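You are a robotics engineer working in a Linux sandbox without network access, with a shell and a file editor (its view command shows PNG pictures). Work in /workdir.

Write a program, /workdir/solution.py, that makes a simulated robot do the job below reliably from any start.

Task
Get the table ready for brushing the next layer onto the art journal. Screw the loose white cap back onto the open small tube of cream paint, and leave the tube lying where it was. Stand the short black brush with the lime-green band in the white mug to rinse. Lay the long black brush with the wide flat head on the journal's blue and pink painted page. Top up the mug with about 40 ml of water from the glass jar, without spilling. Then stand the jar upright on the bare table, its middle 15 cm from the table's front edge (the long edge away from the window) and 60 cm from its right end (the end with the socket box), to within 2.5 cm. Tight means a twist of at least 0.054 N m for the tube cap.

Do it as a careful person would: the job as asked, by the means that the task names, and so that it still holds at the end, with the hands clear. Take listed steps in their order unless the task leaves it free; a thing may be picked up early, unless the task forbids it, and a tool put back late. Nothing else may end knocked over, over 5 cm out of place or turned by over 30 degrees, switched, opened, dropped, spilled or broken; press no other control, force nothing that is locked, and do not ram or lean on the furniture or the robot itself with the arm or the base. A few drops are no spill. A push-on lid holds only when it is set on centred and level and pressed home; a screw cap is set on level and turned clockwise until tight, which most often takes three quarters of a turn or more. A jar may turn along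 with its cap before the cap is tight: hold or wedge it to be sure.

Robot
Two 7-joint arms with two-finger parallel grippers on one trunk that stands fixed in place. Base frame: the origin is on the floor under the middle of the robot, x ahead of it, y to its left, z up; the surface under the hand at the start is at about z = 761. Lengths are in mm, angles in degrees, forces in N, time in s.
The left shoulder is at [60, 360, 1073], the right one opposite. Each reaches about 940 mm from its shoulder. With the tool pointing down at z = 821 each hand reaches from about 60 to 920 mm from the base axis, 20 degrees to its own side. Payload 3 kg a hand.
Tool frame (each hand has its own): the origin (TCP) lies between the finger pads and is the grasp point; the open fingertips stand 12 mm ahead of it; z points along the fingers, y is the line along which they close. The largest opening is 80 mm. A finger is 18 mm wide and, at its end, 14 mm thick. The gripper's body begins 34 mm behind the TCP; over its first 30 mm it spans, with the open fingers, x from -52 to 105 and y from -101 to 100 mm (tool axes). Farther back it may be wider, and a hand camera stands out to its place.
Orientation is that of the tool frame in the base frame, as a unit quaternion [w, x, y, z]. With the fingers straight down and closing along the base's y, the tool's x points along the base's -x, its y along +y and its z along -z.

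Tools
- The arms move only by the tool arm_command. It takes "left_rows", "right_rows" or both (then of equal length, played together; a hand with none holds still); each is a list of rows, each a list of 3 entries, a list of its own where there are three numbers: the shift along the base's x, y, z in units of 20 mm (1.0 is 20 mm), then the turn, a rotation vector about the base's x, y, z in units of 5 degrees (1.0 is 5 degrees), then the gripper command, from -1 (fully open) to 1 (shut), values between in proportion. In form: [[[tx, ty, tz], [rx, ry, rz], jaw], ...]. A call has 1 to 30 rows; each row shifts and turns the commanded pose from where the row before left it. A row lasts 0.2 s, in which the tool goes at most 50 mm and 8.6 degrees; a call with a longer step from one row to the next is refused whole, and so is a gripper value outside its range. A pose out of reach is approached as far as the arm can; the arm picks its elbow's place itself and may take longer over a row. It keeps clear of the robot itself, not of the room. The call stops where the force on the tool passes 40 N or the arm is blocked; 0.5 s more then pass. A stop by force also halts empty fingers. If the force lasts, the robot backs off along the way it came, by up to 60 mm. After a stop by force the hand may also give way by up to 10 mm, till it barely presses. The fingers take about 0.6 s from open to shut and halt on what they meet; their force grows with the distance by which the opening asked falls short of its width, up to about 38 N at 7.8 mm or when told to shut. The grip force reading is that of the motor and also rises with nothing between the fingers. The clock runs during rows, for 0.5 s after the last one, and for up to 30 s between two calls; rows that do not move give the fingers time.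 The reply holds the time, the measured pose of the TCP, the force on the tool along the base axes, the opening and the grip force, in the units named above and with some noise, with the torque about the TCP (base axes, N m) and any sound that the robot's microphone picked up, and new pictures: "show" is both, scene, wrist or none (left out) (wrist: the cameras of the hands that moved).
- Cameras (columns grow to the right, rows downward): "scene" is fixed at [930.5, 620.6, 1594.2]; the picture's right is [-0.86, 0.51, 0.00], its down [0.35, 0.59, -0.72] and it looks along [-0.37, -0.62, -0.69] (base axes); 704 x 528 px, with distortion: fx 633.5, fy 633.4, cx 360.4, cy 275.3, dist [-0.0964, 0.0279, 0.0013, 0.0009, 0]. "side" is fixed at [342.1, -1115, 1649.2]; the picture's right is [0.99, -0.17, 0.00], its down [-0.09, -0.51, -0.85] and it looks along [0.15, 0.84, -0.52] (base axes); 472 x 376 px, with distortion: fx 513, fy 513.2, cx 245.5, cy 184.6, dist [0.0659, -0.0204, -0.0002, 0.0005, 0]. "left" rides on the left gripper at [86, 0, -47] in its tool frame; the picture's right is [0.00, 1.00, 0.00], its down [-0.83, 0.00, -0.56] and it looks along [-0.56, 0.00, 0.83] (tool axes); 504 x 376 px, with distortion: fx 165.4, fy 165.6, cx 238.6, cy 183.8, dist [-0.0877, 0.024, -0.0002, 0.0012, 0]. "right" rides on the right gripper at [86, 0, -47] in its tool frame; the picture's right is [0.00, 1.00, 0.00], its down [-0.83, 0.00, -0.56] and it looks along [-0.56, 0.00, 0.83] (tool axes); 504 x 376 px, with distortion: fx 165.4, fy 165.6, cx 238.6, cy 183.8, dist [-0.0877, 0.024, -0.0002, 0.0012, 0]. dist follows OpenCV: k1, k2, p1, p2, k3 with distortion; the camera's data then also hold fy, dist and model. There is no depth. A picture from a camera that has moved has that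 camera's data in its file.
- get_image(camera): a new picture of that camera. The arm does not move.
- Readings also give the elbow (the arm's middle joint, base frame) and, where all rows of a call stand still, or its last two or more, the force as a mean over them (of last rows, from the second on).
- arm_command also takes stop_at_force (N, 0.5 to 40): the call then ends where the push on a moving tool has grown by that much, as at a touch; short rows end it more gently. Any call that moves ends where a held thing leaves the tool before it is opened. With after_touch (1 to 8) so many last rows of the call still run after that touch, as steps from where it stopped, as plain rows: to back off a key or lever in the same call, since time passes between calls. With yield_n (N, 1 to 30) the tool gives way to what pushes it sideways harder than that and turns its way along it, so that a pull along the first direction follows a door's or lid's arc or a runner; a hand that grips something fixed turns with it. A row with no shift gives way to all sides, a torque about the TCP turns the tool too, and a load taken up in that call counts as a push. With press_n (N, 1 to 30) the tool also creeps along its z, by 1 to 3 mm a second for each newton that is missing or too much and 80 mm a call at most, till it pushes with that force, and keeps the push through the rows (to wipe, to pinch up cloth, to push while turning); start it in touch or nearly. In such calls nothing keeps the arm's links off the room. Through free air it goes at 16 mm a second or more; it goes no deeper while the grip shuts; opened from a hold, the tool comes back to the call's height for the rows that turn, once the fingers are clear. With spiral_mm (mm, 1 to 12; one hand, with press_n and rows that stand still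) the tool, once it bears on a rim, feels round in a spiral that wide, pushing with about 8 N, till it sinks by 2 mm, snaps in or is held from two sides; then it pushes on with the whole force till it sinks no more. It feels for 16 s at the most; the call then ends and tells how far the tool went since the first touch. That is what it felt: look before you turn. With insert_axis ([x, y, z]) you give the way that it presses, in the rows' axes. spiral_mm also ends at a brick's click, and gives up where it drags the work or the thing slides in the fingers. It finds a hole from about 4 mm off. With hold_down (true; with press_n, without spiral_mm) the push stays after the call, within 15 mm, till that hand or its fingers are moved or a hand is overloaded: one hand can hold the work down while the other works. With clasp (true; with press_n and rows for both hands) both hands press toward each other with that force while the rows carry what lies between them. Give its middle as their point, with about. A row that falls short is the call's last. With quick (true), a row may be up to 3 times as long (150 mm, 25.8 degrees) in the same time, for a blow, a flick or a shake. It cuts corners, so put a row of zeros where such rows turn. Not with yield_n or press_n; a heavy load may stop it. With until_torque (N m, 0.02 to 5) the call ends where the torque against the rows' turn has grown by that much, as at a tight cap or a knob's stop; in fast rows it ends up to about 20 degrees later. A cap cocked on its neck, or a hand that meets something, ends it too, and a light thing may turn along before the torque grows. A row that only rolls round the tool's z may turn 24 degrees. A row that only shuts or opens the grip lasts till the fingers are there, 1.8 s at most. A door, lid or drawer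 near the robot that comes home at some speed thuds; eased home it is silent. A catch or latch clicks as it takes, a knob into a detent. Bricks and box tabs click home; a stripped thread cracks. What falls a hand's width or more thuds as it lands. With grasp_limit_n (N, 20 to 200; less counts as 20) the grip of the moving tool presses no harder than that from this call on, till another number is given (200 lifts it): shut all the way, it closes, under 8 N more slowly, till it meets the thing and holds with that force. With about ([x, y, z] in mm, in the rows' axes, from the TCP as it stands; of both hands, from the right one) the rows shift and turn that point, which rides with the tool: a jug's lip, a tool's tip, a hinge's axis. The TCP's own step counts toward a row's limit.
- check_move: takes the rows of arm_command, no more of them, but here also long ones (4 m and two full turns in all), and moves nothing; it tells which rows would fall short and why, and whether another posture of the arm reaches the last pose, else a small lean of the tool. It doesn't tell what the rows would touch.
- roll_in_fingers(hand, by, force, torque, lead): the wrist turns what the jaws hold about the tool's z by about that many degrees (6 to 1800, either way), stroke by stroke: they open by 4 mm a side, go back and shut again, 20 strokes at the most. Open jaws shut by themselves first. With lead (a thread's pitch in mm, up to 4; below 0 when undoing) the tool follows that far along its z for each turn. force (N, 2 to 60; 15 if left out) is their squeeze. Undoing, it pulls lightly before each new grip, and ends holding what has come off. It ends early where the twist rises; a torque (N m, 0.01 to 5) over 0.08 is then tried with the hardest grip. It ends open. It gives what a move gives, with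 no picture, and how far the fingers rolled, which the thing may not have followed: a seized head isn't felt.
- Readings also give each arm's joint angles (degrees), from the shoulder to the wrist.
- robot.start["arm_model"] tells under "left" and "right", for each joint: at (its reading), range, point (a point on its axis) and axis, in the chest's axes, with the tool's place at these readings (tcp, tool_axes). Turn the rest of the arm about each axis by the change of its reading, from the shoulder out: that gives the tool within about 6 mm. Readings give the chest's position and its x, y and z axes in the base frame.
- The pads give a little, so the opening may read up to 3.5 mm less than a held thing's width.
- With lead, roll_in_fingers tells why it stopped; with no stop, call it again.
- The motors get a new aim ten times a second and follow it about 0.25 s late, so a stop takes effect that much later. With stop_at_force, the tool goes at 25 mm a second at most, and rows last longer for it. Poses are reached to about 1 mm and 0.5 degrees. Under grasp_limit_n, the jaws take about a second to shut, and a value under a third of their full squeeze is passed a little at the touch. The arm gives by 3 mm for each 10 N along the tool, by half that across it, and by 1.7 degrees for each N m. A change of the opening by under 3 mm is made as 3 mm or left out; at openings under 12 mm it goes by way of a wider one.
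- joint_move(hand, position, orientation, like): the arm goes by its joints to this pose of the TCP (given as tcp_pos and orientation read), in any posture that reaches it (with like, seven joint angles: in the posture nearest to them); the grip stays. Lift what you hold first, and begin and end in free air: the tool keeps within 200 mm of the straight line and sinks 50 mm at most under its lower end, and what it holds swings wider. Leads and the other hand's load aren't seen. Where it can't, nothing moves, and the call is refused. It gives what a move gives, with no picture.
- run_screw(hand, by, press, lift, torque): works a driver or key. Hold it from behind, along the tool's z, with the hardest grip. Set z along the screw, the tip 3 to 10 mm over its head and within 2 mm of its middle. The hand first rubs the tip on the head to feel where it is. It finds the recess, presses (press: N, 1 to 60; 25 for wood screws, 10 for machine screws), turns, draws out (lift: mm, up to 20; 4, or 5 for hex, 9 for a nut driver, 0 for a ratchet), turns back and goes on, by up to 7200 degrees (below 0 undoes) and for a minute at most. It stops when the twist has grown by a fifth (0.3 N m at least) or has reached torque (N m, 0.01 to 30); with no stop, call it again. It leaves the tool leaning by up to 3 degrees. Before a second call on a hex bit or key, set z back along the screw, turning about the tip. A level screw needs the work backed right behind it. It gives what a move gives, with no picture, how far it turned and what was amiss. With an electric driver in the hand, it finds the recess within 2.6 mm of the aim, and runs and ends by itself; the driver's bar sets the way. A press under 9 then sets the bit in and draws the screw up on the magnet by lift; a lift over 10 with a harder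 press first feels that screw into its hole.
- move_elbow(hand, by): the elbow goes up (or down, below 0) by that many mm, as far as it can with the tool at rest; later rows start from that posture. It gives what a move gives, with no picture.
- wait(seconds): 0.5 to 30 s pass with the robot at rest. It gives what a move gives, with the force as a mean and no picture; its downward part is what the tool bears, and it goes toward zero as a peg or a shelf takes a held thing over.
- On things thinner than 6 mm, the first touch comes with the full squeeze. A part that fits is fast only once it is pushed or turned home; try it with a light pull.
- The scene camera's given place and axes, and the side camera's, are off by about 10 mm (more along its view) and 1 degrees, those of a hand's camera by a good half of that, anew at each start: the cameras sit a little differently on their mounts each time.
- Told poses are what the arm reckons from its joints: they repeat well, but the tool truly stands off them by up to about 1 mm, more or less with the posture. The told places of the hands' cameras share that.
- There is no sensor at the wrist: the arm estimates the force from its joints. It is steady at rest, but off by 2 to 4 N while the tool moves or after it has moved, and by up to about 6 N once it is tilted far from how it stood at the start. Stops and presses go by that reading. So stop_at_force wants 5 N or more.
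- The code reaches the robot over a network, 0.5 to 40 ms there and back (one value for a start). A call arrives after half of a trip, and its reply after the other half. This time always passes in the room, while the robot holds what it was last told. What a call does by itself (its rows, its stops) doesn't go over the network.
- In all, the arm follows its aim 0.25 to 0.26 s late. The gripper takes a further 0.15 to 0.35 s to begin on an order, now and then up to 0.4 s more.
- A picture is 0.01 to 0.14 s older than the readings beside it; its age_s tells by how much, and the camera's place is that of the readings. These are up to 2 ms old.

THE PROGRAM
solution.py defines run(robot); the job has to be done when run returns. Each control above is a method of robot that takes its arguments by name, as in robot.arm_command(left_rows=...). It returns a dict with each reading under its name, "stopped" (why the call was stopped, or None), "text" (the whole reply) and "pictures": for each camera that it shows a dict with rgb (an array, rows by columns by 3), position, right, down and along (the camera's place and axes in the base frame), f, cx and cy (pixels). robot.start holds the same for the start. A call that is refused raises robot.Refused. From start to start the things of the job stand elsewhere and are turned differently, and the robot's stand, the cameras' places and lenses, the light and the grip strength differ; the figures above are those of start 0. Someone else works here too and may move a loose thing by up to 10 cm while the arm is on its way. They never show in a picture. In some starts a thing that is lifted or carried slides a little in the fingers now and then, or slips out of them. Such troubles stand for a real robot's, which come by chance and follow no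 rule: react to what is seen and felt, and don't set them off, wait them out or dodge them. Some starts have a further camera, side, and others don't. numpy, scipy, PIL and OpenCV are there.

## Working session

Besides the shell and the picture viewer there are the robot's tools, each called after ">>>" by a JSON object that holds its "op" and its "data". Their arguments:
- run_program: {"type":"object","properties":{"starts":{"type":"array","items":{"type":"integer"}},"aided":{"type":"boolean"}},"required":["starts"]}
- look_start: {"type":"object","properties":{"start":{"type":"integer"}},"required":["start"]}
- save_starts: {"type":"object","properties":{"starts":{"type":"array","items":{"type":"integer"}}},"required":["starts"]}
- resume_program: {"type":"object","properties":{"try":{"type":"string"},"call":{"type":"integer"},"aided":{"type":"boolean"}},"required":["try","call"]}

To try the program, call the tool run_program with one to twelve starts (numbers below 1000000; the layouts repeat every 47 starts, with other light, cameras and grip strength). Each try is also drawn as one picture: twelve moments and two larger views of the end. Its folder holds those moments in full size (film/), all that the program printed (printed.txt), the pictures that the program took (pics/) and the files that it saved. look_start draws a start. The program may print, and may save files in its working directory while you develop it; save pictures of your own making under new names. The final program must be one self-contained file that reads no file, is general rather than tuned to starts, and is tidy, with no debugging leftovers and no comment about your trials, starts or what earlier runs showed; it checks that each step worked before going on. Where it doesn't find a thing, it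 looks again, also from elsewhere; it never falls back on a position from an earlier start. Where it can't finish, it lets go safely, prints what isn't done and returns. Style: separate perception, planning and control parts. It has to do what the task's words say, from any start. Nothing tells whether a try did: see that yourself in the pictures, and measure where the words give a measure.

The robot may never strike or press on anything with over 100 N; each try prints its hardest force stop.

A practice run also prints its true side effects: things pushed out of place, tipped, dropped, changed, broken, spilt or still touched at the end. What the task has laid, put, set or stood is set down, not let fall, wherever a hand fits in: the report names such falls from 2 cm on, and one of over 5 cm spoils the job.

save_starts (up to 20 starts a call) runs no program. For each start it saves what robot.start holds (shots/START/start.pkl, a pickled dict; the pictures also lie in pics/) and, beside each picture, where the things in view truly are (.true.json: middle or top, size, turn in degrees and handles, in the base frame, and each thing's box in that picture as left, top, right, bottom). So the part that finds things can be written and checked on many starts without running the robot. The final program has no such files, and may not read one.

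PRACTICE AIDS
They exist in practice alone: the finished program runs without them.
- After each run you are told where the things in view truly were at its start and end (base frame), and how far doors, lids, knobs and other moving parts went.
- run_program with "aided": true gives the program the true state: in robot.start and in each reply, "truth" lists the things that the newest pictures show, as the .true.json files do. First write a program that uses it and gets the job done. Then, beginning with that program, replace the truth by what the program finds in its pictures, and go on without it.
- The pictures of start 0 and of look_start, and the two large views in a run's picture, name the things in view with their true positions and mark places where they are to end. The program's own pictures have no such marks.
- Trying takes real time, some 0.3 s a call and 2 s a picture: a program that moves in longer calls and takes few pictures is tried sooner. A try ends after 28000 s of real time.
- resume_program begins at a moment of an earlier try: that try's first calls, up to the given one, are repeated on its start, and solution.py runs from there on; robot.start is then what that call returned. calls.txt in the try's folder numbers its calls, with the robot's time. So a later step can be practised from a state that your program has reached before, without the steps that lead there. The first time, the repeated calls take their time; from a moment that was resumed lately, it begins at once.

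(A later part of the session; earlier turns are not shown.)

>>> {"op": "run_program", "data": {"starts": [0,1,2,3,4,5,6,8], "aided": true}}

```text
start 0: the program ran to its end; ended at 506 s after 272 calls; force stops 0; side effects: none; picture: runs/030_start0/film.png
truly, at the start (base frame, mm): small cream paint tube middle [430.0, 180.0, 772.0], turned -90.0 degrees; lime-banded brush middle [638.0, 29.0, 766.0], turned 1.0 degrees; rinsing mug middle [902.0, 108.0, 810.0], turned -10.0 degrees; wide flat brush middle [841.0, -218.0, 767.0], turned 156.0 degrees; art journal middle [667.0, 122.0, 766.0], turned -89.0 degrees; water jar middle [872.0, -33.0, 825.0], turned 26.0 degrees; table front top [345.0, 100.0, 760.0], turned -90.0 degrees; heat tool switch middle [736.0, -371.0, 816.0], slid to 0.0 (shut 0.0, open 12.0); wide flat brush bristles middle [736.0, -171.0, 766.0], turned to 0.1 degrees (shut -45.0, open 45.0); heat tool middle [742.0, -371.0, 786.0], turned 2.0 degrees; red paint dab middle [663.0, -71.0, 765.0], slid to -0.0 (shut 0.0, open 1.0); pink paint dab middle [636.0, -71.0, 765.0], slid to -0.0 (shut 0.0, open 1.0); peach paint dab middle [615.0, -68.0, 765.0], slid to -0.0 (shut 0.0, open 1.0); paint palette middle [659.0, -56.0, 762.0], turned -92.0 degrees; cream paint dab middle [589.0, -62.0, 765.0], slid to -0.0 (shut 0.0, open 1.0); clip lever middle [670.0, 201.0, 777.0], turned to -1.5 degrees (shut -31.0, open 30.0)
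truly, at the end (base frame, mm): small cream paint tube middle [430.0, 179.0, 772.0], turned -91.0 degrees; lime-banded brush middle [912.0, 108.0, 843.0], turned -125.0 degrees; rinsing mug middle [902.0, 108.0, 810.0], turned -10.0 degrees; wide flat brush middle [659.0, 117.0, 777.0], turned 29.0 degrees; art journal middle [667.0, 121.0, 766.0], turned -89.0 degrees; water jar middle [372.0, -147.0, 824.0], turned 17.0 degrees; table front top [345.0, 100.0, 760.0], turned -90.0 degrees; white canvas board middle [562.0, 630.0, 761.0], turned -87.0 degrees; ribbon offcut middle [573.0, 371.0, 762.0], its own corners [[555.0, 388.0, 762.0], [579.0, 349.0, 762.0], [591.0, 355.0, 762.0], [568.0, 393.0, 762.0]], 100% lying open
truly, parts that move: heat tool switch slides from 0 (shut) to 12 (open) mm: 0 at the start, 0 to 0 on the way, 0 at the end; wide flat brush bristles turns from -45 (shut) to 45 (open) degrees: 0.1 at the start, -3 to 0.1 on the way, 0.1 at the end; red paint dab slides from 0 (shut) to 1 (open) mm: -0 at the start, -0 to -0 on the way, -0 at the end; pink paint dab slides from 0 (shut) to 1 (open) mm: -0 at the start, -0 to -0 on the way, -0 at the end; peach paint dab slides from 0 (shut) to 1 (open) mm: -0 at the start, -0 to -0 on the way, -0 at the end; cream paint dab slides from 0 (shut) to 1 (open) mm: -0 at the start, -0 to -0 on the way, -0 at the end; clip lever turns from -31 (shut) to 30 (open) degrees: -1.5 at the start, -31 to -1.4 on the way, -31 at the end; painted page turns from 0 (shut) to 180 (open) degrees: -0 at the start, -0 to -0 on the way, -0 at the end
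  STOP 92 roll_in_fingers the twist at the wrist rose to the torque asked for
  dbg owed 40.0 186.7 0.0
  dbg owed -4.1 142.5 0.0
all done
cpu 51

start 1: the program ran to its end; ended at 491 s after 271 calls; force stops 0; side effects: none; picture: runs/030_start1/film.png
truly, at the start (base frame, mm): small cream paint tube middle [480.0, 130.0, 772.0], turned -90.0 degrees; lime-banded brush middle [688.0, -21.0, 766.0], turned 1.0 degrees; rinsing mug middle [910.0, -97.0, 810.0], turned 40.0 degrees; wide flat brush middle [602.0, -293.0, 767.0], turned 15.0 degrees; art journal middle [717.0, 72.0, 766.0], turned -89.0 degrees; water jar middle [866.0, -231.0, 825.0], turned -159.0 degrees; table front top [395.0, 50.0, 760.0], turned -90.0 degrees; clip lever middle [720.0, 151.0, 777.0], turned to -1.5 degrees (shut -31.0, open 30.0); large pink paint tube middle [732.0, 237.0, 774.0], turned -82.0 degrees; bulldog clip middle [719.0, 160.0, 769.0], turned -89.0 degrees; large peach paint tube middle [736.0, 290.0, 774.0], turned -90.0 degrees; pink grid ruler middle [574.0, 179.0, 762.0], turned -91.0 degrees; tube cap middle [793.0, 208.0, 779.0], turned 100.0 degrees; ribbon offcut middle [623.0, 321.0, 762.0], its own corners [[605.0, 338.0, 762.0], [629.0, 299.0, 762.0], [641.0, 304.0, 762.0], [618.0, 343.0, 762.0]], 100% lying open; nozzle cap middle [824.0, 250.0, 783.0], turned -82.0 degrees; painted page middle [717.0, 72.0, 771.0], turned to -0.0 degrees (shut 0.0, open 180.0)
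truly, at the end (base frame, mm): small cream paint tube middle [481.0, 128.0, 772.0], turned -89.0 degrees; lime-banded brush middle [921.0, -89.0, 843.0], turned -91.0 degrees; rinsing mug middle [910.0, -97.0, 810.0], turned 40.0 degrees; wide flat brush middle [726.0, 76.0, 777.0], turned -152.0 degrees; art journal middle [717.0, 72.0, 766.0], turned -89.0 degrees; water jar middle [420.0, -199.0, 824.0], turned -83.0 degrees; table front top [395.0, 50.0, 760.0], turned -90.0 degrees; white canvas board middle [612.0, 580.0, 761.0], turned -87.0 degrees
truly, parts that move: clip lever turns from -31 (shut) to 30 (open) degrees: -1.5 at the start, -31 to -1.5 on the way, -31 at the end; painted page turns from 0 (shut) to 180 (open) degrees: -0 at the start, -0 to -0 on the way, -0 at the end; cream paint dab slides from 0 (shut) to 1 (open) mm: -0 at the start, -0 to -0 on the way, -0 at the end; lime-banded brush bristles turns from -45 (shut) to 45 (open) degrees: 0.1 at the start, -0.4 to 0.1 on the way, -0.4 at the end; peach paint dab slides from 0 (shut) to 1 (open) mm: -0 at the start, -0 to -0 on the way, -0 at the end; pink paint dab slides from 0 (shut) to 1 (open) mm: -0 at the start, -0 to -0 on the way, -0 at the end; wide flat brush bristles turns from -45 (shut) to 45 (open) degrees: 0.1 at the start, -0.7 to 0.1 on the way, 0.1 at the end; red paint dab slides from 0 (shut) to 1 (open) mm: -0 at the start, -0 to -0 on the way, -0 at the end
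  STOP 92 roll_in_fingers the twist at the wrist rose to the torque asked for
  dbg owed 40.0 213.8 0.0
  dbg owed 1.0 174.8 0.1
all done
cpu 47

start 2: the program ran to its end; ended at 485 s after 268 calls; force stops 0; side effects: none; picture: runs/030_start2/film.png
truly, at the start (base frame, mm): small cream paint tube middle [430.0, 130.0, 772.0], turned -90.0 degrees; lime-banded brush middle [638.0, -21.0, 766.0], turned 1.0 degrees; rinsing mug middle [874.0, -20.0, 810.0], turned -89.0 degrees; wide flat brush middle [534.0, -258.0, 767.0], turned 52.0 degrees; art journal middle [667.0, 72.0, 766.0], turned -89.0 degrees; water jar middle [689.0, -269.0, 825.0], turned 54.0 degrees; table front top [345.0, 50.0, 760.0], turned -90.0 degrees; clip lever middle [670.0, 151.0, 777.0], turned to -1.5 degrees (shut -31.0, open 30.0); bulldog clip middle [669.0, 160.0, 769.0], turned -89.0 degrees; painted page middle [667.0, 73.0, 771.0], turned to -0.0 degrees (shut 0.0, open 180.0); large pink paint tube middle [682.0, 237.0, 774.0], turned -82.0 degrees; tube cap middle [743.0, 208.0, 779.0], turned 100.0 degrees; pink grid ruler middle [524.0, 179.0, 762.0], turned -91.0 degrees; large peach paint tube middle [686.0, 290.0, 774.0], turned -90.0 degrees; nozzle cap middle [774.0, 251.0, 783.0], turned -82.0 degrees; small red paint tube middle [808.0, 220.0, 770.0], turned 100.0 degrees
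truly, at the end (base frame, mm): small cream paint tube middle [430.0, 129.0, 772.0], turned -90.0 degrees; lime-banded brush middle [875.0, -9.0, 843.0], turned -151.0 degrees; rinsing mug middle [874.0, -20.0, 810.0], turned -89.0 degrees; wide flat brush middle [677.0, 78.0, 777.0], turned -151.0 degrees; art journal middle [668.0, 72.0, 766.0], turned -89.0 degrees; water jar middle [370.0, -198.0, 824.0], turned 49.0 degrees; table front top [345.0, 50.0, 760.0], turned -90.0 degrees; white canvas board middle [562.0, 580.0, 761.0], turned -87.0 degrees
truly, parts that move: clip lever turns from -31 (shut) to 30 (open) degrees: -1.5 at the start, -31 to -1.5 on the way, -1.5 at the end; painted page turns from 0 (shut) to 180 (open) degrees: -0 at the start, -0 to -0 on the way, -0 at the end; lime-banded brush bristles turns from -45 (shut) to 45 (open) degrees: 0.1 at the start, -0.4 to 0.1 on the way, -0.4 at the end; wide flat brush bristles turns from -45 (shut) to 45 (open) degrees: 0.1 at the start, -2.1 to 0.1 on the way, 0.1 at the end; cream paint dab slides from 0 (shut) to 1 (open) mm: -0 at the start, -0 to -0 on the way, -0 at the end; peach paint dab slides from 0 (shut) to 1 (open) mm: -0 at the start, -0 to -0 on the way, -0 at the end; pink paint dab slides from 0 (shut) to 1 (open) mm: -0 at the start, -0 to -0 on the way, -0 at the end; red paint dab slides from 0 (shut) to 1 (open) mm: -0 at the start, -0 to -0 on the way, -0 at the end
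  STOP 92 roll_in_fingers the twist at the wrist rose to the torque asked for
  dbg owed 40.0 220.6 0.0
  dbg owed -5.8 174.8 0.0
all done
cpu 54

start 3: the program ran to its end; ended at 500 s after 274 calls; force stops 1, the hardest at 40 N; side effects: none; picture: runs/030_start3/film.png
truly, at the start (base frame, mm): small cream paint tube middle [430.0, 180.0, 772.0], turned -90.0 degrees; lime-banded brush middle [791.0, -189.0, 766.0], turned 97.0 degrees; rinsing mug middle [911.0, 21.0, 810.0], turned -87.0 degrees; wide flat brush middle [613.0, -136.0, 767.0], turned 6.0 degrees; art journal middle [667.0, 122.0, 766.0], turned -89.0 degrees; water jar middle [908.0, -140.0, 825.0], turned 104.0 degrees; table front top [345.0, 100.0, 760.0], turned -90.0 degrees; pink grid ruler middle [524.0, 229.0, 762.0], turned -91.0 degrees; clip lever middle [670.0, 201.0, 777.0], turned to -1.5 degrees (shut -31.0, open 30.0); bulldog clip middle [669.0, 210.0, 769.0], turned -89.0 degrees; large pink paint tube middle [682.0, 287.0, 774.0], turned -82.0 degrees; heat tool switch middle [736.0, -371.0, 816.0], slid to 0.0 (shut 0.0, open 12.0); ribbon offcut middle [573.0, 371.0, 762.0], its own corners [[555.0, 388.0, 762.0], [579.0, 349.0, 762.0], [591.0, 355.0, 762.0], [568.0, 393.0, 762.0]], 100% lying open; large peach paint tube middle [686.0, 340.0, 774.0], turned -90.0 degrees; tube cap middle [743.0, 258.0, 779.0], turned 100.0 degrees; painted page middle [667.0, 122.0, 771.0], turned to -0.0 degrees (shut 0.0, open 180.0)
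truly, at the end (base frame, mm): small cream paint tube middle [430.0, 179.0, 772.0], turned -90.0 degrees; lime-banded brush middle [892.0, 44.0, 846.0], turned -91.0 degrees; rinsing mug middle [911.0, 21.0, 810.0], turned -87.0 degrees; wide flat brush middle [658.0, 117.0, 777.0], turned 29.0 degrees; art journal middle [667.0, 122.0, 766.0], turned -89.0 degrees; water jar middle [370.0, -148.0, 824.0], turned -170.0 degrees; table front top [345.0, 100.0, 760.0], turned -90.0 degrees; white canvas board middle [562.0, 630.0, 761.0], turned -87.0 degrees; ribbon offcut middle [573.0, 371.0, 762.0], its own corners [[555.0, 388.0, 762.0], [579.0, 349.0, 762.0], [591.0, 355.0, 762.0], [568.0, 393.0, 762.0]], 100% lying open
truly, parts that move: clip lever turns from -31 (shut) to 30 (open) degrees: -1.5 at the start, -31 to -1.5 on the way, -31 at the end; heat tool switch slides from 0 (shut) to 12 (open) mm: 0 at the start, 0 to 0 on the way, 0 at the end; painted page turns from 0 (shut) to 180 (open) degrees: -0 at the start, -0 to -0 on the way, -0 at the end; cream paint dab slides from 0 (shut) to 1 (open) mm: -0 at the start, -0 to -0 on the way, -0 at the end; peach paint dab slides from 0 (shut) to 1 (open) mm: -0 at the start, -0 to -0 on the way, -0 at the end; pink paint dab slides from 0 (shut) to 1 (open) mm: -0 at the start, -0 to -0 on the way, -0 at the end; red paint dab slides from 0 (shut) to 1 (open) mm: -0 at the start, -0 to -0 on the way, -0 at the end; wide flat brush bristles turns from -45 (shut) to 45 (open) degrees: 0.1 at the start, -2.9 to 0.1 on the way, 0.1 at the end
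  STOP 92 roll_in_fingers the twist at the wrist rose to the torque asked for
  MOVED lime-banded brush [891.0, 29.0, 857.0] -89.0 -> [892.0, 44.0, 846.0] -91.0 call 134 hands [-541.  501.  254.] [-6. 19. 56.]
  STOP 155 arm_command stopped in row 1 (left hand): the force on the tool passed its limit at 40 N (the readings are from after the stop); the commanded pose is now the measured one
  dbg owed 40.0 227.4 0.0
  dbg owed -4.1 183.3 0.0
all done
cpu 50

start 4: the program ran to its end; ended at 503 s after 271 calls; force stops 0; side effects: none; picture: runs/030_start4/film.png
truly, at the start (base frame, mm): small cream paint tube middle [430.0, 180.0, 772.0], turned -90.0 degrees; lime-banded brush middle [638.0, 29.0, 766.0], turned 1.0 degrees; rinsing mug middle [882.0, 26.0, 810.0], turned 77.0 degrees; wide flat brush middle [872.0, -191.0, 767.0], turned 162.0 degrees; art journal middle [667.0, 122.0, 766.0], turned -89.0 degrees; water jar middle [638.0, -153.0, 825.0], turned 85.0 degrees; table front top [345.0, 100.0, 760.0], turned -90.0 degrees; pink grid ruler middle [524.0, 229.0, 762.0], turned -91.0 degrees; clip lever middle [670.0, 201.0, 777.0], turned to -1.5 degrees (shut -31.0, open 30.0); bulldog clip middle [669.0, 210.0, 769.0], turned -89.0 degrees; ribbon offcut middle [573.0, 371.0, 762.0], its own corners [[555.0, 388.0, 762.0], [579.0, 349.0, 762.0], [591.0, 355.0, 762.0], [568.0, 393.0, 762.0]], 100% lying open; painted page middle [667.0, 122.0, 771.0], turned to -0.0 degrees (shut 0.0, open 180.0); large pink paint tube middle [682.0, 287.0, 774.0], turned -82.0 degrees; tube cap middle [400.0, 40.0, 769.0], turned -90.0 degrees; large peach paint tube middle [686.0, 340.0, 774.0], turned -90.0 degrees; tube cap middle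 [743.0, 258.0, 779.0], turned 100.0 degrees
truly, at the end (base frame, mm): small cream paint tube middle [429.0, 178.0, 772.0], turned -90.0 degrees; lime-banded brush middle [913.0, 39.0, 843.0], turned -126.0 degrees; rinsing mug middle [882.0, 26.0, 810.0], turned 77.0 degrees; wide flat brush middle [674.0, 126.0, 777.0], turned -152.0 degrees; art journal middle [667.0, 122.0, 766.0], turned -89.0 degrees; water jar middle [370.0, -153.0, 824.0], turned 40.0 degrees; table front top [345.0, 100.0, 760.0], turned -90.0 degrees; white canvas board middle [562.0, 630.0, 761.0], turned -87.0 degrees; ribbon offcut middle [573.0, 371.0, 762.0], its own corners [[555.0, 388.0, 762.0], [579.0, 349.0, 762.0], [591.0, 355.0, 762.0], [568.0, 393.0, 762.0]], 100% lying open
truly, parts that move: clip lever turns from -31 (shut) to 30 (open) degrees: -1.5 at the start, -31 to -1.2 on the way, -1.5 at the end; painted page turns from 0 (shut) to 180 (open) degrees: -0 at the start, -0 to -0 on the way, -0 at the end; cream paint dab slides from 0 (shut) to 1 (open) mm: -0 at the start, -0 to -0 on the way, -0 at the end; lime-banded brush bristles turns from -45 (shut) to 45 (open) degrees: 0.1 at the start, -0.4 to 0.1 on the way, -0.4 at the end; peach paint dab slides from 0 (shut) to 1 (open) mm: -0 at the start, -0 to -0 on the way, -0 at the end; pink paint dab slides from 0 (shut) to 1 (open) mm: -0 at the start, -0 to -0 on the way, -0 at the end; red paint dab slides from 0 (shut) to 1 (open) mm: -0 at the start, -0 to -0 on the way, -0 at the end; heat tool switch slides from 0 (shut) to 12 (open) mm: 0 at the start, 0 to 0 on the way, 0 at the end
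  STOP 92 roll_in_fingers the twist at the wrist rose to the torque asked for
  dbg owed 40.0 246.1 0.0
  dbg owed -5.8 200.2 0.0
all done
cpu 55

start 5: the program ran to its end; ended at 857 s after 490 calls; force stops 0; side effects: cream tube was pushed out of place; picture: runs/030_start5/film.png
truly, at the start (base frame, mm): small cream paint tube middle [430.0, 180.0, 772.0], turned -90.0 degrees; lime-banded brush middle [638.0, 29.0, 766.0], turned 1.0 degrees; rinsing mug middle [912.0, 39.0, 810.0], turned 85.0 degrees; wide flat brush middle [751.0, -228.0, 767.0], turned 153.0 degrees; art journal middle [667.0, 122.0, 766.0], turned -89.0 degrees; water jar middle [843.0, -72.0, 825.0], turned -10.0 degrees; table front top [345.0, 100.0, 760.0], turned -90.0 degrees; ribbon offcut middle [573.0, 371.0, 762.0], its own corners [[555.0, 388.0, 762.0], [579.0, 349.0, 762.0], [591.0, 355.0, 762.0], [568.0, 393.0, 762.0]], 100% lying open; large pink paint tube middle [682.0, 287.0, 774.0], turned -82.0 degrees; large peach paint tube middle [686.0, 340.0, 774.0], turned -90.0 degrees; pink grid ruler middle [524.0, 229.0, 762.0], turned -91.0 degrees; clip lever middle [670.0, 201.0, 777.0], turned to -1.5 degrees (shut -31.0, open 30.0); wide flat brush bristles middle [649.0, -176.0, 766.0], turned to 0.1 degrees (shut -45.0, open 45.0); bulldog clip middle [669.0, 210.0, 769.0], turned -89.0 degrees; tube cap middle [743.0, 258.0, 779.0], turned 100.0 degrees; cream paint dab middle [589.0, -62.0, 765.0], slid to -0.0 (shut 0.0, open 1.0)
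truly, at the end (base frame, mm): small cream paint tube middle [403.0, 185.0, 772.0], turned 37.0 degrees; lime-banded brush middle [638.0, 29.0, 766.0], turned 1.0 degrees; rinsing mug middle [912.0, 39.0, 810.0], turned 85.0 degrees; wide flat brush middle [751.0, -228.0, 767.0], turned 153.0 degrees; art journal middle [667.0, 122.0, 766.0], turned -89.0 degrees; water jar middle [843.0, -72.0, 825.0], turned -10.0 degrees; table front top [345.0, 100.0, 760.0], turned -90.0 degrees; white canvas board middle [562.0, 630.0, 761.0], turned -87.0 degrees; ribbon offcut middle [573.0, 371.0, 762.0], its own corners [[555.0, 388.0, 762.0], [579.0, 349.0, 762.0], [591.0, 355.0, 762.0], [568.0, 393.0, 762.0]], 100% lying open
truly, parts that move: clip lever turns from -31 (shut) to 30 (open) degrees: -1.5 at the start, -1.5 to -1.5 on the way, -1.5 at the end; wide flat brush bristles turns from -45 (shut) to 45 (open) degrees: 0.1 at the start, 0.1 to 0.1 on the way, 0.1 at the end; cream paint dab slides from 0 (shut) to 1 (open) mm: -0 at the start, -0 to -0 on the way, -0 at the end; painted page turns from 0 (shut) to 180 (open) degrees: -0 at the start, -0 to -0 on the way, -0 at the end; lime-banded brush bristles turns from -45 (shut) to 45 (open) degrees: 0.1 at the start, 0.1 to 0.1 on the way, 0.1 at the end; peach paint dab slides from 0 (shut) to 1 (open) mm: -0 at the start, -0 to -0 on the way, -0 at the end; pink paint dab slides from 0 (shut) to 1 (open) mm: -0 at the start, -0 to -0 on the way, -0 at the end; red paint dab slides from 0 (shut) to 1 (open) mm: -0 at the start, -0 to -0 on the way, -0 at the end
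  SOUND 77 heard: thud
  STOP 77 arm_command stopped in row 13 (left hand): the held thing left the tool; the commanded pose is now the measured one
trouble: the tube slipped out of the fingers
trouble: there is no safe way for the cap
trouble: there is no safe way for the cap
trouble: there is no safe way for the cap
trouble: there is no safe way for the cap
trouble: there is no safe way for the cap
trouble: there is no safe way for the cap
trouble: there is no safe way for the cap
trouble: there is no safe way for the cap
trouble: there is no safe way for the cap
not done: screw the cap onto the tube; stand the short brush in the mug; lay the long brush on the page; top up the mug and stand the jar in its place
cpu 138

start 6: the program ran to its end; ended at 498 s after 268 calls; force stops 0; side effects: none; picture: runs/030_start6/film.png
truly, at the start (base frame, mm): small cream paint tube middle [480.0, 80.0, 772.0], turned -90.0 degrees; lime-banded brush middle [688.0, -71.0, 766.0], turned 1.0 degrees; rinsing mug middle [883.0, -95.0, 810.0], turned -100.0 degrees; wide flat brush middle [916.0, -289.0, 767.0], turned -173.0 degrees; art journal middle [717.0, 22.0, 766.0], turned -89.0 degrees; water jar middle [673.0, -259.0, 825.0], turned -121.0 degrees; table front top [395.0, 0.0, 760.0], turned -90.0 degrees; pink grid ruler middle [574.0, 129.0, 762.0], turned -91.0 degrees; clip lever middle [720.0, 101.0, 777.0], turned to -1.5 degrees (shut -31.0, open 30.0); bulldog clip middle [719.0, 110.0, 769.0], turned -89.0 degrees; painted page middle [717.0, 22.0, 771.0], turned to -0.0 degrees (shut 0.0, open 180.0); ribbon offcut middle [623.0, 271.0, 762.0], its own corners [[605.0, 288.0, 762.0], [628.0, 249.0, 762.0], [641.0, 254.0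, 762.0], [618.0, 293.0, 762.0]], 100% lying open; large pink paint tube middle [732.0, 187.0, 774.0], turned -82.0 degrees; tube cap middle [450.0, -60.0, 769.0], turned -90.0 degrees; large peach paint tube middle [736.0, 240.0, 774.0], turned -90.0 degrees; tube cap middle [793.0, 158.0, 779.0], turned 100.0 degrees
truly, at the end (base frame, mm): small cream paint tube middle [481.0, 78.0, 772.0], turned -90.0 degrees; lime-banded brush middle [885.0, -82.0, 843.0], turned -151.0 degrees; rinsing mug middle [883.0, -95.0, 810.0], turned -100.0 degrees; wide flat brush middle [726.0, 16.0, 777.0], turned 154.0 degrees; art journal middle [717.0, 21.0, 766.0], turned -89.0 degrees; water jar middle [422.0, -251.0, 824.0], turned -126.0 degrees; table front top [395.0, 0.0, 760.0], turned -90.0 degrees; white canvas board middle [612.0, 530.0, 761.0], turned -87.0 degrees
truly, parts that move: clip lever turns from -31 (shut) to 30 (open) degrees: -1.5 at the start, -31 to -1.5 on the way, -1.5 at the end; painted page turns from 0 (shut) to 180 (open) degrees: -0 at the start, -0 to -0 on the way, -0 at the end; cream paint dab slides from 0 (shut) to 1 (open) mm: -0 at the start, -0 to -0 on the way, -0 at the end; peach paint dab slides from 0 (shut) to 1 (open) mm: -0 at the start, -0 to -0 on the way, -0 at the end; pink paint dab slides from 0 (shut) to 1 (open) mm: -0 at the start, -0 to -0 on the way, -0 at the end; red paint dab slides from 0 (shut) to 1 (open) mm: -0 at the start, -0 to -0 on the way, -0 at the end; heat tool switch slides from 0 (shut) to 12 (open) mm: 0 at the start, 0 to 0 on the way, 0 at the end; wide flat brush bristles turns from -45 (shut) to 45 (open) degrees: 0.1 at the start, -1.3 to 0.1 on the way, 0.1 at the end
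  STOP 92 roll_in_fingers the twist at the wrist rose to the torque asked for
  dbg owed 40.0 207.0 0.0
  dbg owed -0.7 166.3 0.0
all done
cpu 66

start 8: the program ran to its end; ended at 479 s after 271 calls; force stops 0; side effects: none; picture: runs/030_start8/film.png
truly, at the start (base frame, mm): small cream paint tube middle [430.0, 130.0, 772.0], turned -90.0 degrees; lime-banded brush middle [709.0, -34.0, 766.0], turned 2.0 degrees; rinsing mug middle [894.0, -96.0, 810.0], turned 19.0 degrees; wide flat brush middle [615.0, -257.0, 767.0], turned -21.0 degrees; art journal middle [667.0, 72.0, 766.0], turned -89.0 degrees; water jar middle [772.0, -284.0, 825.0], turned 96.0 degrees; table front top [345.0, 50.0, 760.0], turned -90.0 degrees; heat tool switch middle [736.0, -421.0, 816.0], slid to 0.0 (shut 0.0, open 12.0); cream paint dab middle [589.0, -112.0, 765.0], slid to -0.0 (shut 0.0, open 1.0); peach paint dab middle [615.0, -118.0, 765.0], slid to -0.0 (shut 0.0, open 1.0); wide flat brush bristles middle [723.0, -297.0, 766.0], turned to -0.3 degrees (shut -45.0, open 45.0); pink paint dab middle [636.0, -121.0, 765.0], slid to -0.0 (shut 0.0, open 1.0); clip lever middle [670.0, 151.0, 777.0], turned to -1.5 degrees (shut -31.0, open 30.0); pink grid ruler middle [524.0, 179.0, 762.0], turned -91.0 degrees; red paint dab middle [663.0, -121.0, 765.0], slid to -0.0 (shut 0.0, open 1.0); painted page middle [667.0, 73.0, 771.0], turned to -0.0 degrees (shut 0.0, open 180.0)
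truly, at the end (base frame, mm): small cream paint tube middle [429.0, 129.0, 772.0], turned -90.0 degrees; lime-banded brush middle [919.0, -125.0, 843.0], turned 150.0 degrees; rinsing mug middle [894.0, -96.0, 810.0], turned 19.0 degrees; wide flat brush middle [659.0, 67.0, 777.0], turned 29.0 degrees; art journal middle [667.0, 72.0, 766.0], turned -89.0 degrees; water jar middle [370.0, -195.0, 824.0], turned -170.0 degrees; table front top [345.0, 50.0, 760.0], turned -90.0 degrees; white canvas board middle [562.0, 580.0, 761.0], turned -87.0 degrees
truly, parts that move: heat tool switch slides from 0 (shut) to 12 (open) mm: 0 at the start, 0 to 0 on the way, 0 at the end; cream paint dab slides from 0 (shut) to 1 (open) mm: -0 at the start, -0 to -0 on the way, -0 at the end; peach paint dab slides from 0 (shut) to 1 (open) mm: -0 at the start, -0 to -0 on the way, -0 at the end; wide flat brush bristles turns from -45 (shut) to 45 (open) degrees: -0.3 at the start, -1.1 to 0.1 on the way, 0.1 at the end; pink paint dab slides from 0 (shut) to 1 (open) mm: -0 at the start, -0 to -0 on the way, -0 at the end; clip lever turns from -31 (shut) to 30 (open) degrees: -1.5 at the start, -31 to -1.5 on the way, -31 at the end; red paint dab slides from 0 (shut) to 1 (open) mm: -0 at the start, -0 to -0 on the way, -0 at the end; painted page turns from 0 (shut) to 180 (open) degrees: -0 at the start, -0 to -0 on the way, -0 at the end
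  STOP 92 roll_in_fingers the twist at the wrist rose to the torque asked for
  dbg owed 40.0 225.7 0.0
  dbg owed -4.1 181.6 0.0
all done
cpu 44
```

```bash
cd /workdir; grep -v "found" runs/030_start5/dbg.txt | head -8; grep found runs/030_start5/dbg.txt | sed -n 8,14p; echo; grep -v found runs/030_start3/dbg.txt; sed -n 1,330p src/p3_planning.py
```

```text
77   SOUND 77 heard: thud
77   STOP 77 arm_command stopped in row 13 (left hand): the held thing left the tool; the commanded pose is now the measured one
78 trouble: the tube slipped out of the fingers
128 trouble: there is no safe way for the cap
173 trouble: there is no safe way for the cap
218 trouble: there is no safe way for the cap
263 trouble: there is no safe way for the cap
308 trouble: there is no safe way for the cap
128   dbg found page [ 667.9  123.1 -178.8] 0.68
128   dbg found mug [930.   38.8   0. ] 0.75
128   dbg found jar [843.7 -71.1   0. ] 0.5
128   dbg found tube [402.8 187.6 -53.1] 0.81
128   dbg found cap [ 396.9 -189.2    0. ] 0.83
128   dbg found long brush [ 744.9 -223.6  152.6] 0.74
128   dbg found short brush [644.4  29.7   1.2] 0.8

90   dbg cap [0.  0.4 0. ] 6.9
92   STOP 92 roll_in_fingers the twist at the wrist rose to the torque asked for
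92   dbg roll 453.0 2.3 the twist at the wrist rose to the torque asked for
119   dbg gap -1.0 [-0. -0.  0.]
120   dbg short brush right [152.  12. 180.   0.   0.] w 5.8 rise 0.0
133   dbg stand 90.0 24.0 0.2 5.8
134   MOVED lime-banded brush [891.0, 29.0, 857.0] -89.0 -> [892.0, 44.0, 846.0] -91.0 call 134 hands [-541.  501.  254.] [-6. 19. 56.]
154   dbg gap -0.6 [-0.  0.  0.]
155   STOP 155 arm_command stopped in row 1 (left hand): the force on the tool passed its limit at 40 N (the readings are from after the stop); the commanded pose is now the measured one
156   dbg long brush left [110.   0.   0.   0.   0.] w 11.1 rise 0.0
181   dbg touch 4.2
206   dbg levels [70.9 70.5 70.7]
206   dbg owed 40.0 227.4 0.0
232   dbg pour right 28.5 [1.9 1.3 0.5]
272   dbg levels [57.7 57.3 57.2]
272   dbg owed -4.1 183.3 0.0
274 all done
274 cpu 50
# ======================================================================================
# Planning
# ======================================================================================

TRAVEL_HEIGHT = 330.0
FINGER_TIP, FINGER_HALF_WIDTH, FINGER_THICKNESS = 12.0, 9.0, 14.0
CAP_GRIP_HEIGHT, TUBE_GRIP_HEIGHT, TUBE_GRIP_AHEAD = 13.5, 14.5, 18.0
NECK_IN_HAND = np.array([TUBE_GRIP_AHEAD - TUBE_LENGTH / 2, 0.0, 1.2])
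CAPPING_YAW = 100.0
CAPPING_AXES = tool_axes(CAPPING_YAW)
LEANING_TILT, LEANING = 20.0, {"back": 40.0, "least": 70.0}
POURING_TILTS = {"brim": 38.0, "flowing": 62.0, "peak": 84.0}
ELBOW_SWING = np.array([-0.7, 0, 1, 0, -0.8, 0, 0])
PEERING_HEIGHT = 55.0
WEIR_RATE, WEIR_HOLDS_BACK = 0.00206, 7.5
JAR_GRIP_HEIGHT, JAR_NECK_GRIP_HEIGHT, JAR_LIFTS = 84.0, 124.5, (34.0, 115.0)


def box_points(low, high, spacing):
    axes = [np.linspace(a, b, int(np.ceil((b - a) / spacing)) + 1) for a, b in zip(low, high)]
    points = np.stack(combinations(*axes), -1)
    return points[((points == low) | (points == high)).any(1)]


HAND_BODY = np.vstack([box_points([-24, -102, -100], [24, 102, -34], 24),
                       box_points([-52, -22, -85], [-26, 22, -34], 26),
                       box_points([62, -24, -95], [106, 24, -34], 24)]
                      + [ring(52, z, 12) for z in (-110, -140, -170)])
ARM_BALL = np.vstack([ring(62, 0, 12), ring(44, -44, 8), [[0, 0, -62]]])
JAR_SHELL = np.vstack([ring(JAR_RADIUS, z, 16) for z in (0, 24, 48, 72, 96)]
                      + [ring(JAR_NECK, z, 16) for z in (112, JAR_HEIGHT)])


def finger_points(opening):
    inner = opening / 2
    one = np.vstack([box_points([-FINGER_HALF_WIDTH, inner, -8], [FINGER_HALF_WIDTH, inner + FINGER_THICKNESS, FINGER_TIP], 10),
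                     box_points([-10, inner, -34], [10, inner + 26, -20], 20)])
    return np.vstack([one, one * [1, -1, 1]])


POURING_HAND = np.vstack([HAND_BODY, finger_points(2 * JAR_RADIUS)])


class Arm:
    """Kinematics of one arm, for many postures at once."""

    def __init__(self, model, chest, side):
        self.side = side
        self.rest = np.radians(model["at"])
        self.low, self.high = np.radians(model["range"]).T
        self.points = carried(chest, np.array(model["point"]))
        self.axes = unit(model["axis"]) @ chest[:3, :3].T
        self.tool = chest @ pose(model["tcp"], Rotation.from_matrix(np.transpose(model["tool_axes"])).as_matrix())
        self.cross = np.array([np.cross(np.eye(3), axis) for axis in self.axes])
        self.shoulder = self.points[0]

    def forward(self, q):
        """The tool's pose and each joint's point and axis."""
        axes, origin = np.tile(np.eye(3), (len(q), 1, 1)), np.zeros((len(q), 3))
        joints, spins = [], []
        for angle, point, axis, cross in zip((q - self.rest).T[..., None, None], self.points, self.axes, self.cross):
            joints.append(axes @ point + origin)
            spins.append(axes @ axis)
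            axes = axes @ (np.eye(3) + np.sin(angle) * cross + (1 - np.cos(angle)) * (cross @ cross))
            origin = joints[-1] - axes @ point
        return pose(origin, axes) @ self.tool, np.stack(joints, 1), np.stack(spins, 1)

    def approach(self, q, goal, rounds):
        """Least joint motion towards the goal, as the robot makes it; joint limits are not applied."""
        lever = 200.0
        for remaining in range(rounds, -1, -1):
            tool, joints, spins = self.forward(q)
            shift, spin = difference(tool, goal)
            error = np.hstack([shift, lever * np.radians(spin)])
            if not remaining:
                return q, np.linalg.norm(error, axis=1), joints
            rates = np.concatenate([np.cross(spins, tool[:, None, :3, 3] - joints), lever * spins], 2)
            damping = np.eye(6) * (25 + 0.02 * (error ** 2).sum(1))[:, None, None]
            step = (rates @ np.linalg.solve(np.swapaxes(rates, 1, 2) @ rates + damping, error[..., None]))[..., 0]
            q = q + step * np.minimum(1, 0.4 / np.abs(step).max(1).clip(1e-9))[:, None]

    def postures(self, goals, swivels=0.0, twists=0.0):
        """One posture for each goal, found from an elbow swung sideways by the swivel and a twisted forearm."""
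        q = np.tile([0.0, 40, 0, 95, 0, 50, 0], (len(goals), 1))
        q[:, 0], q[:, 4] = yaw_of(goals[:, :3, 3] - self.shoulder), twists
        q = np.radians(q + np.multiply.outer(swivels, ELBOW_SWING))
        facing = np.swapaxes(self.forward(q)[0][:, :3, :3], 1, 2) @ goals[:, :3, :3]
        q[:, 6] = np.arctan2(facing[:, 1, 0] - facing[:, 0, 1], facing[:, 0, 0] + facing[:, 1, 1])
        q, error, _ = self.approach(q, goals, 22)
        middle = (self.low + self.high) / 2
        return middle + np.radians(wrap(np.degrees(q - middle))), error

    def strain(self, q, joints):
        """Cost of nearing a joint limit, full stretch, full fold or the trunk; infinite beyond them."""
        room = np.degrees(np.minimum(q - self.low, self.high - q))
        room[:, 3] = np.minimum(np.degrees(q[:, 3]) - 30, 158 - np.degrees(q[:, 3]))
        inward = (200 - joints[:, 3, 1] * np.sign(self.shoulder[1])).clip(0)
        cost = ((1 - room / 15).clip(0) ** 2).sum(1) * 4 + (inward / 100) ** 2
        return np.where(room.min(1) < 2, np.inf, cost)

    def reaches(self, goals):
        """Whether upper arm and forearm are long enough for these tool poses."""
        elbow, wrist = self.points[3], self.points[5]
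        x, y, z = carried(np.linalg.inv(self.tool), wrist[None])[0]
        shoulder = np.einsum("...i,...ij->...j", self.shoulder - goals[..., :3, 3], goals[..., :3, :3])
        needed = np.hypot(np.hypot(shoulder[..., 0], shoulder[..., 1]) - np.hypot(x, y), shoulder[..., 2] - z)
        return needed < np.linalg.norm(elbow - self.shoulder) + np.linalg.norm(wrist - elbow) - 1.5


class Relief:
    """Heights of all that stands on the table, grown sideways and upwards by ever wider margins."""
    GRID = Grid(160, 1120, -720, 720, 2.0)
    MARGINS = ((4.0, 2.0), (8.0, 5.0), (16.0, 10.0))
    CLUTTER_DOUBT = 8.0

    def __init__(self, scene, without=()):
        self.xy = self.GRID.points(0)[..., :2]
        self.height = np.zeros(self.GRID.shape, np.float32)
        for name, spot in scene.things.items():
            if name not in without:
                self.add_thing(name, spot)
        if scene.standing_brush is not None and "short brush" not in without:
            foot, top = scene.standing_brush - UP * TABLE
            self.add_rod((foot + top) / 2 + UP * 6, top + UP * 6, 8)
        clutter = 0 * self.height if scene.clutter is None else scene.clutter[CLUTTER_GRID.cells(self.xy)]
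        certain = np.maximum(self.height, clutter - self.CLUTTER_DOUBT)
        self.height = np.maximum(self.height, clutter)
        self.grown = [self.grow(certain, 0, 0)] + [self.grow(self.height, *margin) for margin in self.MARGINS]

    def add_thing(self, name, spot):
        if name == "page":
            self.lift(on_page(spot, self.xy, -3), PAGE_HEIGHT)
        elif name == "mug":
            self.add_rod(spot.point(MUG_HEIGHT), spot.point(MUG_HEIGHT), MUG_RADIUS)
            self.add_rod(spot.point(MUG_HEIGHT - 8), spot.point(MUG_HEIGHT - 14, MUG_HANDLE - 8), 9)
        elif name == "jar":
            self.add_rod(spot.point(JAR_HEIGHT), spot.point(JAR_HEIGHT), JAR_RADIUS)
        elif name == "cap":
            self.add_rod(spot.point(CAP_HEIGHT), spot.point(CAP_HEIGHT), CAP_RADIUS)
        elif name == "tube":
            self.add_rod(spot.point(15, 20 - TUBE_LENGTH / 2), spot.point(38, TUBE_LENGTH / 2 - 15), 22)
        else:
            half, radius = BRUSH_LENGTH[name] / 2, BRUSH_RADIUS[name]
            self.add_rod(spot.point(2 * radius + 1, -half), spot.point(2 * radius + 1, half), radius + 1)

    def add_rod(self, a, b, radius):
        span, offset = (b - a)[:2], self.xy - a[:2]
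        share = (offset @ span / max(span @ span, 1e-9)).clip(0, 1)
        self.lift(np.linalg.norm(offset - share[..., None] * span, axis=-1) <= radius, a[2] + share * (b[2] - a[2]))

    def lift(self, where, height):
        self.height = np.maximum(self.height, np.where(where, height, 0)).astype(np.float32)

    def grow(self, height, sideways, upwards):
        size = 2 * int(sideways / self.GRID.step) + 1
        grown = cv2.dilate(height, cv2.getStructuringElement(cv2.MORPH_ELLIPSE, (size, size)))
        return np.where(grown > 0, grown + upwards + TABLE, -np.inf)

    def risk(self, points, costs, floor):
        """For each set of points, the cost of the narrowest margin that it enters."""
        cells, z = self.GRID.cells(points), points[..., 2]
        risk = np.where((z < TABLE + floor).any(-1), np.inf, 0.0)
        for grown, cost in zip(self.grown, costs):
            risk = np.maximum(risk, np.where((z < grown[cells]).any(-1), cost, 0.0))
        return risk

    def hand_risk(self, poses, opening):
        return (self.risk(carried(poses, HAND_BODY), (np.inf, 8, 3, 0.8), 9)
                + self.risk(carried(poses, finger_points(opening)), (np.inf, 1.5, 0.5, 0), 0))

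    def load_risk(self, poses, load):
        return self.risk(carried(poses, load), (np.inf, 1, 0.3, 0), -3)

    def arm_risk(self, joints):
        elbow, wrist, flange = joints[:, 3], joints[:, 4], joints[:, 6]
        balls = np.stack([flange, wrist] + [wrist + (elbow - wrist) * share for share in (0.2, 0.4, 0.7, 1.0)], 1)
        return self.risk((balls[:, :, None] + ARM_BALL).reshape(len(joints), -1, 3), (np.inf, np.inf, np.inf, 2), 10)

    def is_free(self, points):
        return np.isinf(self.grown[-1][self.GRID.cells(points)]).all(-1)


@dataclass
class Options:
    """Many routes of one shape for one arm: named tool poses in order, and what each route costs."""
    arm: Arm
    poses: dict
    cost: np.ndarray
    opening: float
    tightest: str
    load: np.ndarray = None
    loaded: tuple = ()
    notes: dict = field(default_factory=dict)
    twists: tuple = (0.0,)
    drifts: tuple = ()

    def subset(self, chosen):
        return replace(self, poses=entries(self.poses, chosen), cost=self.cost[chosen], notes=entries(self.notes, chosen),
                       load=None if self.load is None else self.load[chosen])

    def risk(self, relief, poses, names):
        risk = relief.hand_risk(poses, self.opening)
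        return risk + relief.load_risk(poses, self.load) if set(names) <= set(self.loaded) else risk

    def screened(self, relief):
        """The routes whose named poses are near enough and clear, cheapest first."""
        options = self.subset(np.all([self.arm.reaches(p) for p in self.poses.values()], 0) & np.isfinite(self.cost))
        risk = np.zeros(len(options.cost))
        for name in sorted(self.poses, key=lambda name: name != self.tightest):
            risk = np.maximum(risk, options.risk(relief, options.poses[name], [name]))
            options, risk = options.subset(np.isfinite(risk)), risk[np.isfinite(risk)]
        return options.subset(np.argsort(options.cost + risk, kind="stable"))

    def traced(self, relief, q, names):
        """Follows the named poses from the postures q; gives the postures at each and the worst cost on the way."""
        postures, worst = {names[0]: q}, np.zeros(len(q))
        for a, b in zip(names, names[1:]):
            shift, spin = difference(self.poses[a], self.poses[b])
            steps = int(max(np.linalg.norm(shift, axis=1).max() / 30, np.linalg.norm(spin, axis=1).max() / 10)) + 1
            for share in np.arange(1, steps + 1) / steps:
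                goals = between(self.poses[a], self.poses[b], share)
                q, error, joints = self.arm.approach(q, goals, 4)
                cost = self.arm.strain(q, joints) + relief.arm_risk(joints) + self.risk(relief, goals, [a, b])
                worst = np.maximum(worst, np.where(error > 2, np.inf, cost))
            postures[b] = q
        return postures, worst

    def cost_if_drifting(self, relief, q):
        """The worst cost, up to a bound, should the elbow stand swung aside by the drifts from the postures q."""
        names, worst = list(self.poses), np.zeros(len(q))
        for drift in self.drifts:
            swung = self.arm.approach(q + np.radians(drift * ELBOW_SWING), self.poses[names[0]], 4)[0]
            worst = np.maximum(worst, self.traced(relief, swung, names)[1])
        return worst.clip(None, 5)


@dataclass
class Route:
    """One chosen route, with the arm's posture at each named pose."""
    side: str
    poses: dict
    postures: dict
    cost: float
    opening: float
    notes: dict


def entries(table, index):
    return {name: column[index] for name, column in table.items()}


def feasible_routes(options, relief, posture=None, batches=4, size=60):
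    """Traces the most promising options. With a posture the routes begin in it, else in the best of several."""
    options, routes = options.screened(relief), []
    names = list(options.poses)
    pivot = 0 if posture is not None else names.index(options.tightest)
    if posture is None and len(options.cost):
        options = options.subset(np.arange(min(len(options.cost), 1500)))
        options = options.subset(options.arm.postures(options.poses[options.tightest], np.zeros(len(options.cost)))[1] < 12)
    for first in range(0, min(len(options.cost), batches * size), size):
        if routes and min(route.cost for route in routes) < options.cost[first] + 1:
            break
        index = np.arange(first, min(first + size, len(options.cost)))
        if posture is None:
            index, swivels, twists = combinations(index, [-70.0, -35.0, 0.0, 35.0, 70.0], options.twists)
            q, error = options.arm.postures(options.poses[options.tightest][index], swivels, twists)
            usable = (error < 0.5) & np.isfinite(options.arm.strain(q, options.arm.forward(q)[1]))
            index, q = index[usable], q[usable]
        else:
            q = np.tile(posture, (len(index), 1))
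        if not len(index):
            continue
        batch = options.subset(index)
        earlier, cost_before = batch.traced(relief, q, names[pivot::-1])
        later, cost_after = batch.traced(relief, q, names[pivot:])
        cost = np.maximum(cost_before, cost_after)
        usable = np.isfinite(cost)
        if usable.any():
            cost[usable] = np.maximum(cost[usable], batch.subset(usable).cost_if_drifting(relief, earlier[names[0]][usable]))
        cost += batch.cost
        routes += [Route(options.arm.side, entries(batch.poses, i), entries(earlier | later, i), cost[i], options.opening,
                         entries(batch.notes, i))
                   for i in np.flatnonzero(usable)]
    return sorted(routes, key=lambda route: route.cost)


def eased_steps(path, shift, spin):
    """Poses along straight lines through the path, at most this far apart, with a gentle start and end."""
    poses = []
    for a, b in zip(path, path[1:]):
        length = max(np.linalg.norm(part) / most for part, most in zip(difference(a, b), (shift, spin)))
        pace = np.ones(int(length) + 1 + 2 * (length > 2))
        pace[[0, -1]] = 0.5
        poses += [between(a, b, share) for share in np.cumsum(pace) / pace.sum()]
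    return poses


def parking_pose(arm):
    outward = np.sign(arm.shoulder[1])
    return pose(arm.shoulder * [1, 1, 0] + [290, 170 * outward, TABLE + TRAVEL_HEIGHT + 20], tool_axes(20 * outward))


def overhead(arm, poses, height):
    """Easy poses at the given height, from which the hand can come down to these poses."""
    offset = poses[..., :3, 3] - arm.shoulder
    distance = np.linalg.norm(offset[..., :2], axis=-1, keepdims=True)
    position = arm.shoulder + offset * distance.clip(330, 700) / distance
    position[..., 2] = height
    fingers = poses[..., :3, 2]
    lean = np.degrees(np.arccos((-fingers[..., 2]).clip(-1, 1)))
    return pose(position, turn(unit(np.cross(UP, fingers)), 0.4 * lean) @ poses[..., :3, :3])


def descent(arm, final, approach):
    """The poses by which a hand comes from travel height to a final pose."""
    above = shifted(approach, UP * 90)
    return {"entry": overhead(arm, above, TABLE + TRAVEL_HEIGHT), "above": above, "near": approach, "final": final}


def cheapest(route_lists):
    return min(itertools.chain(*route_lists), key=lambda route: route.cost, default=None)


def with_sequel(routes, kind_of, sequel):
    """The route that is cheapest together with the one that the sequel, a planner, finds to follow it."""
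    best, tried = None, set()
    for route in sorted(routes, key=lambda route: route.cost):
        if kind_of(route) in tried:
            continue
        if len(tried) > (12 if best else 40) or best and route.cost + 1 > best.cost:
```

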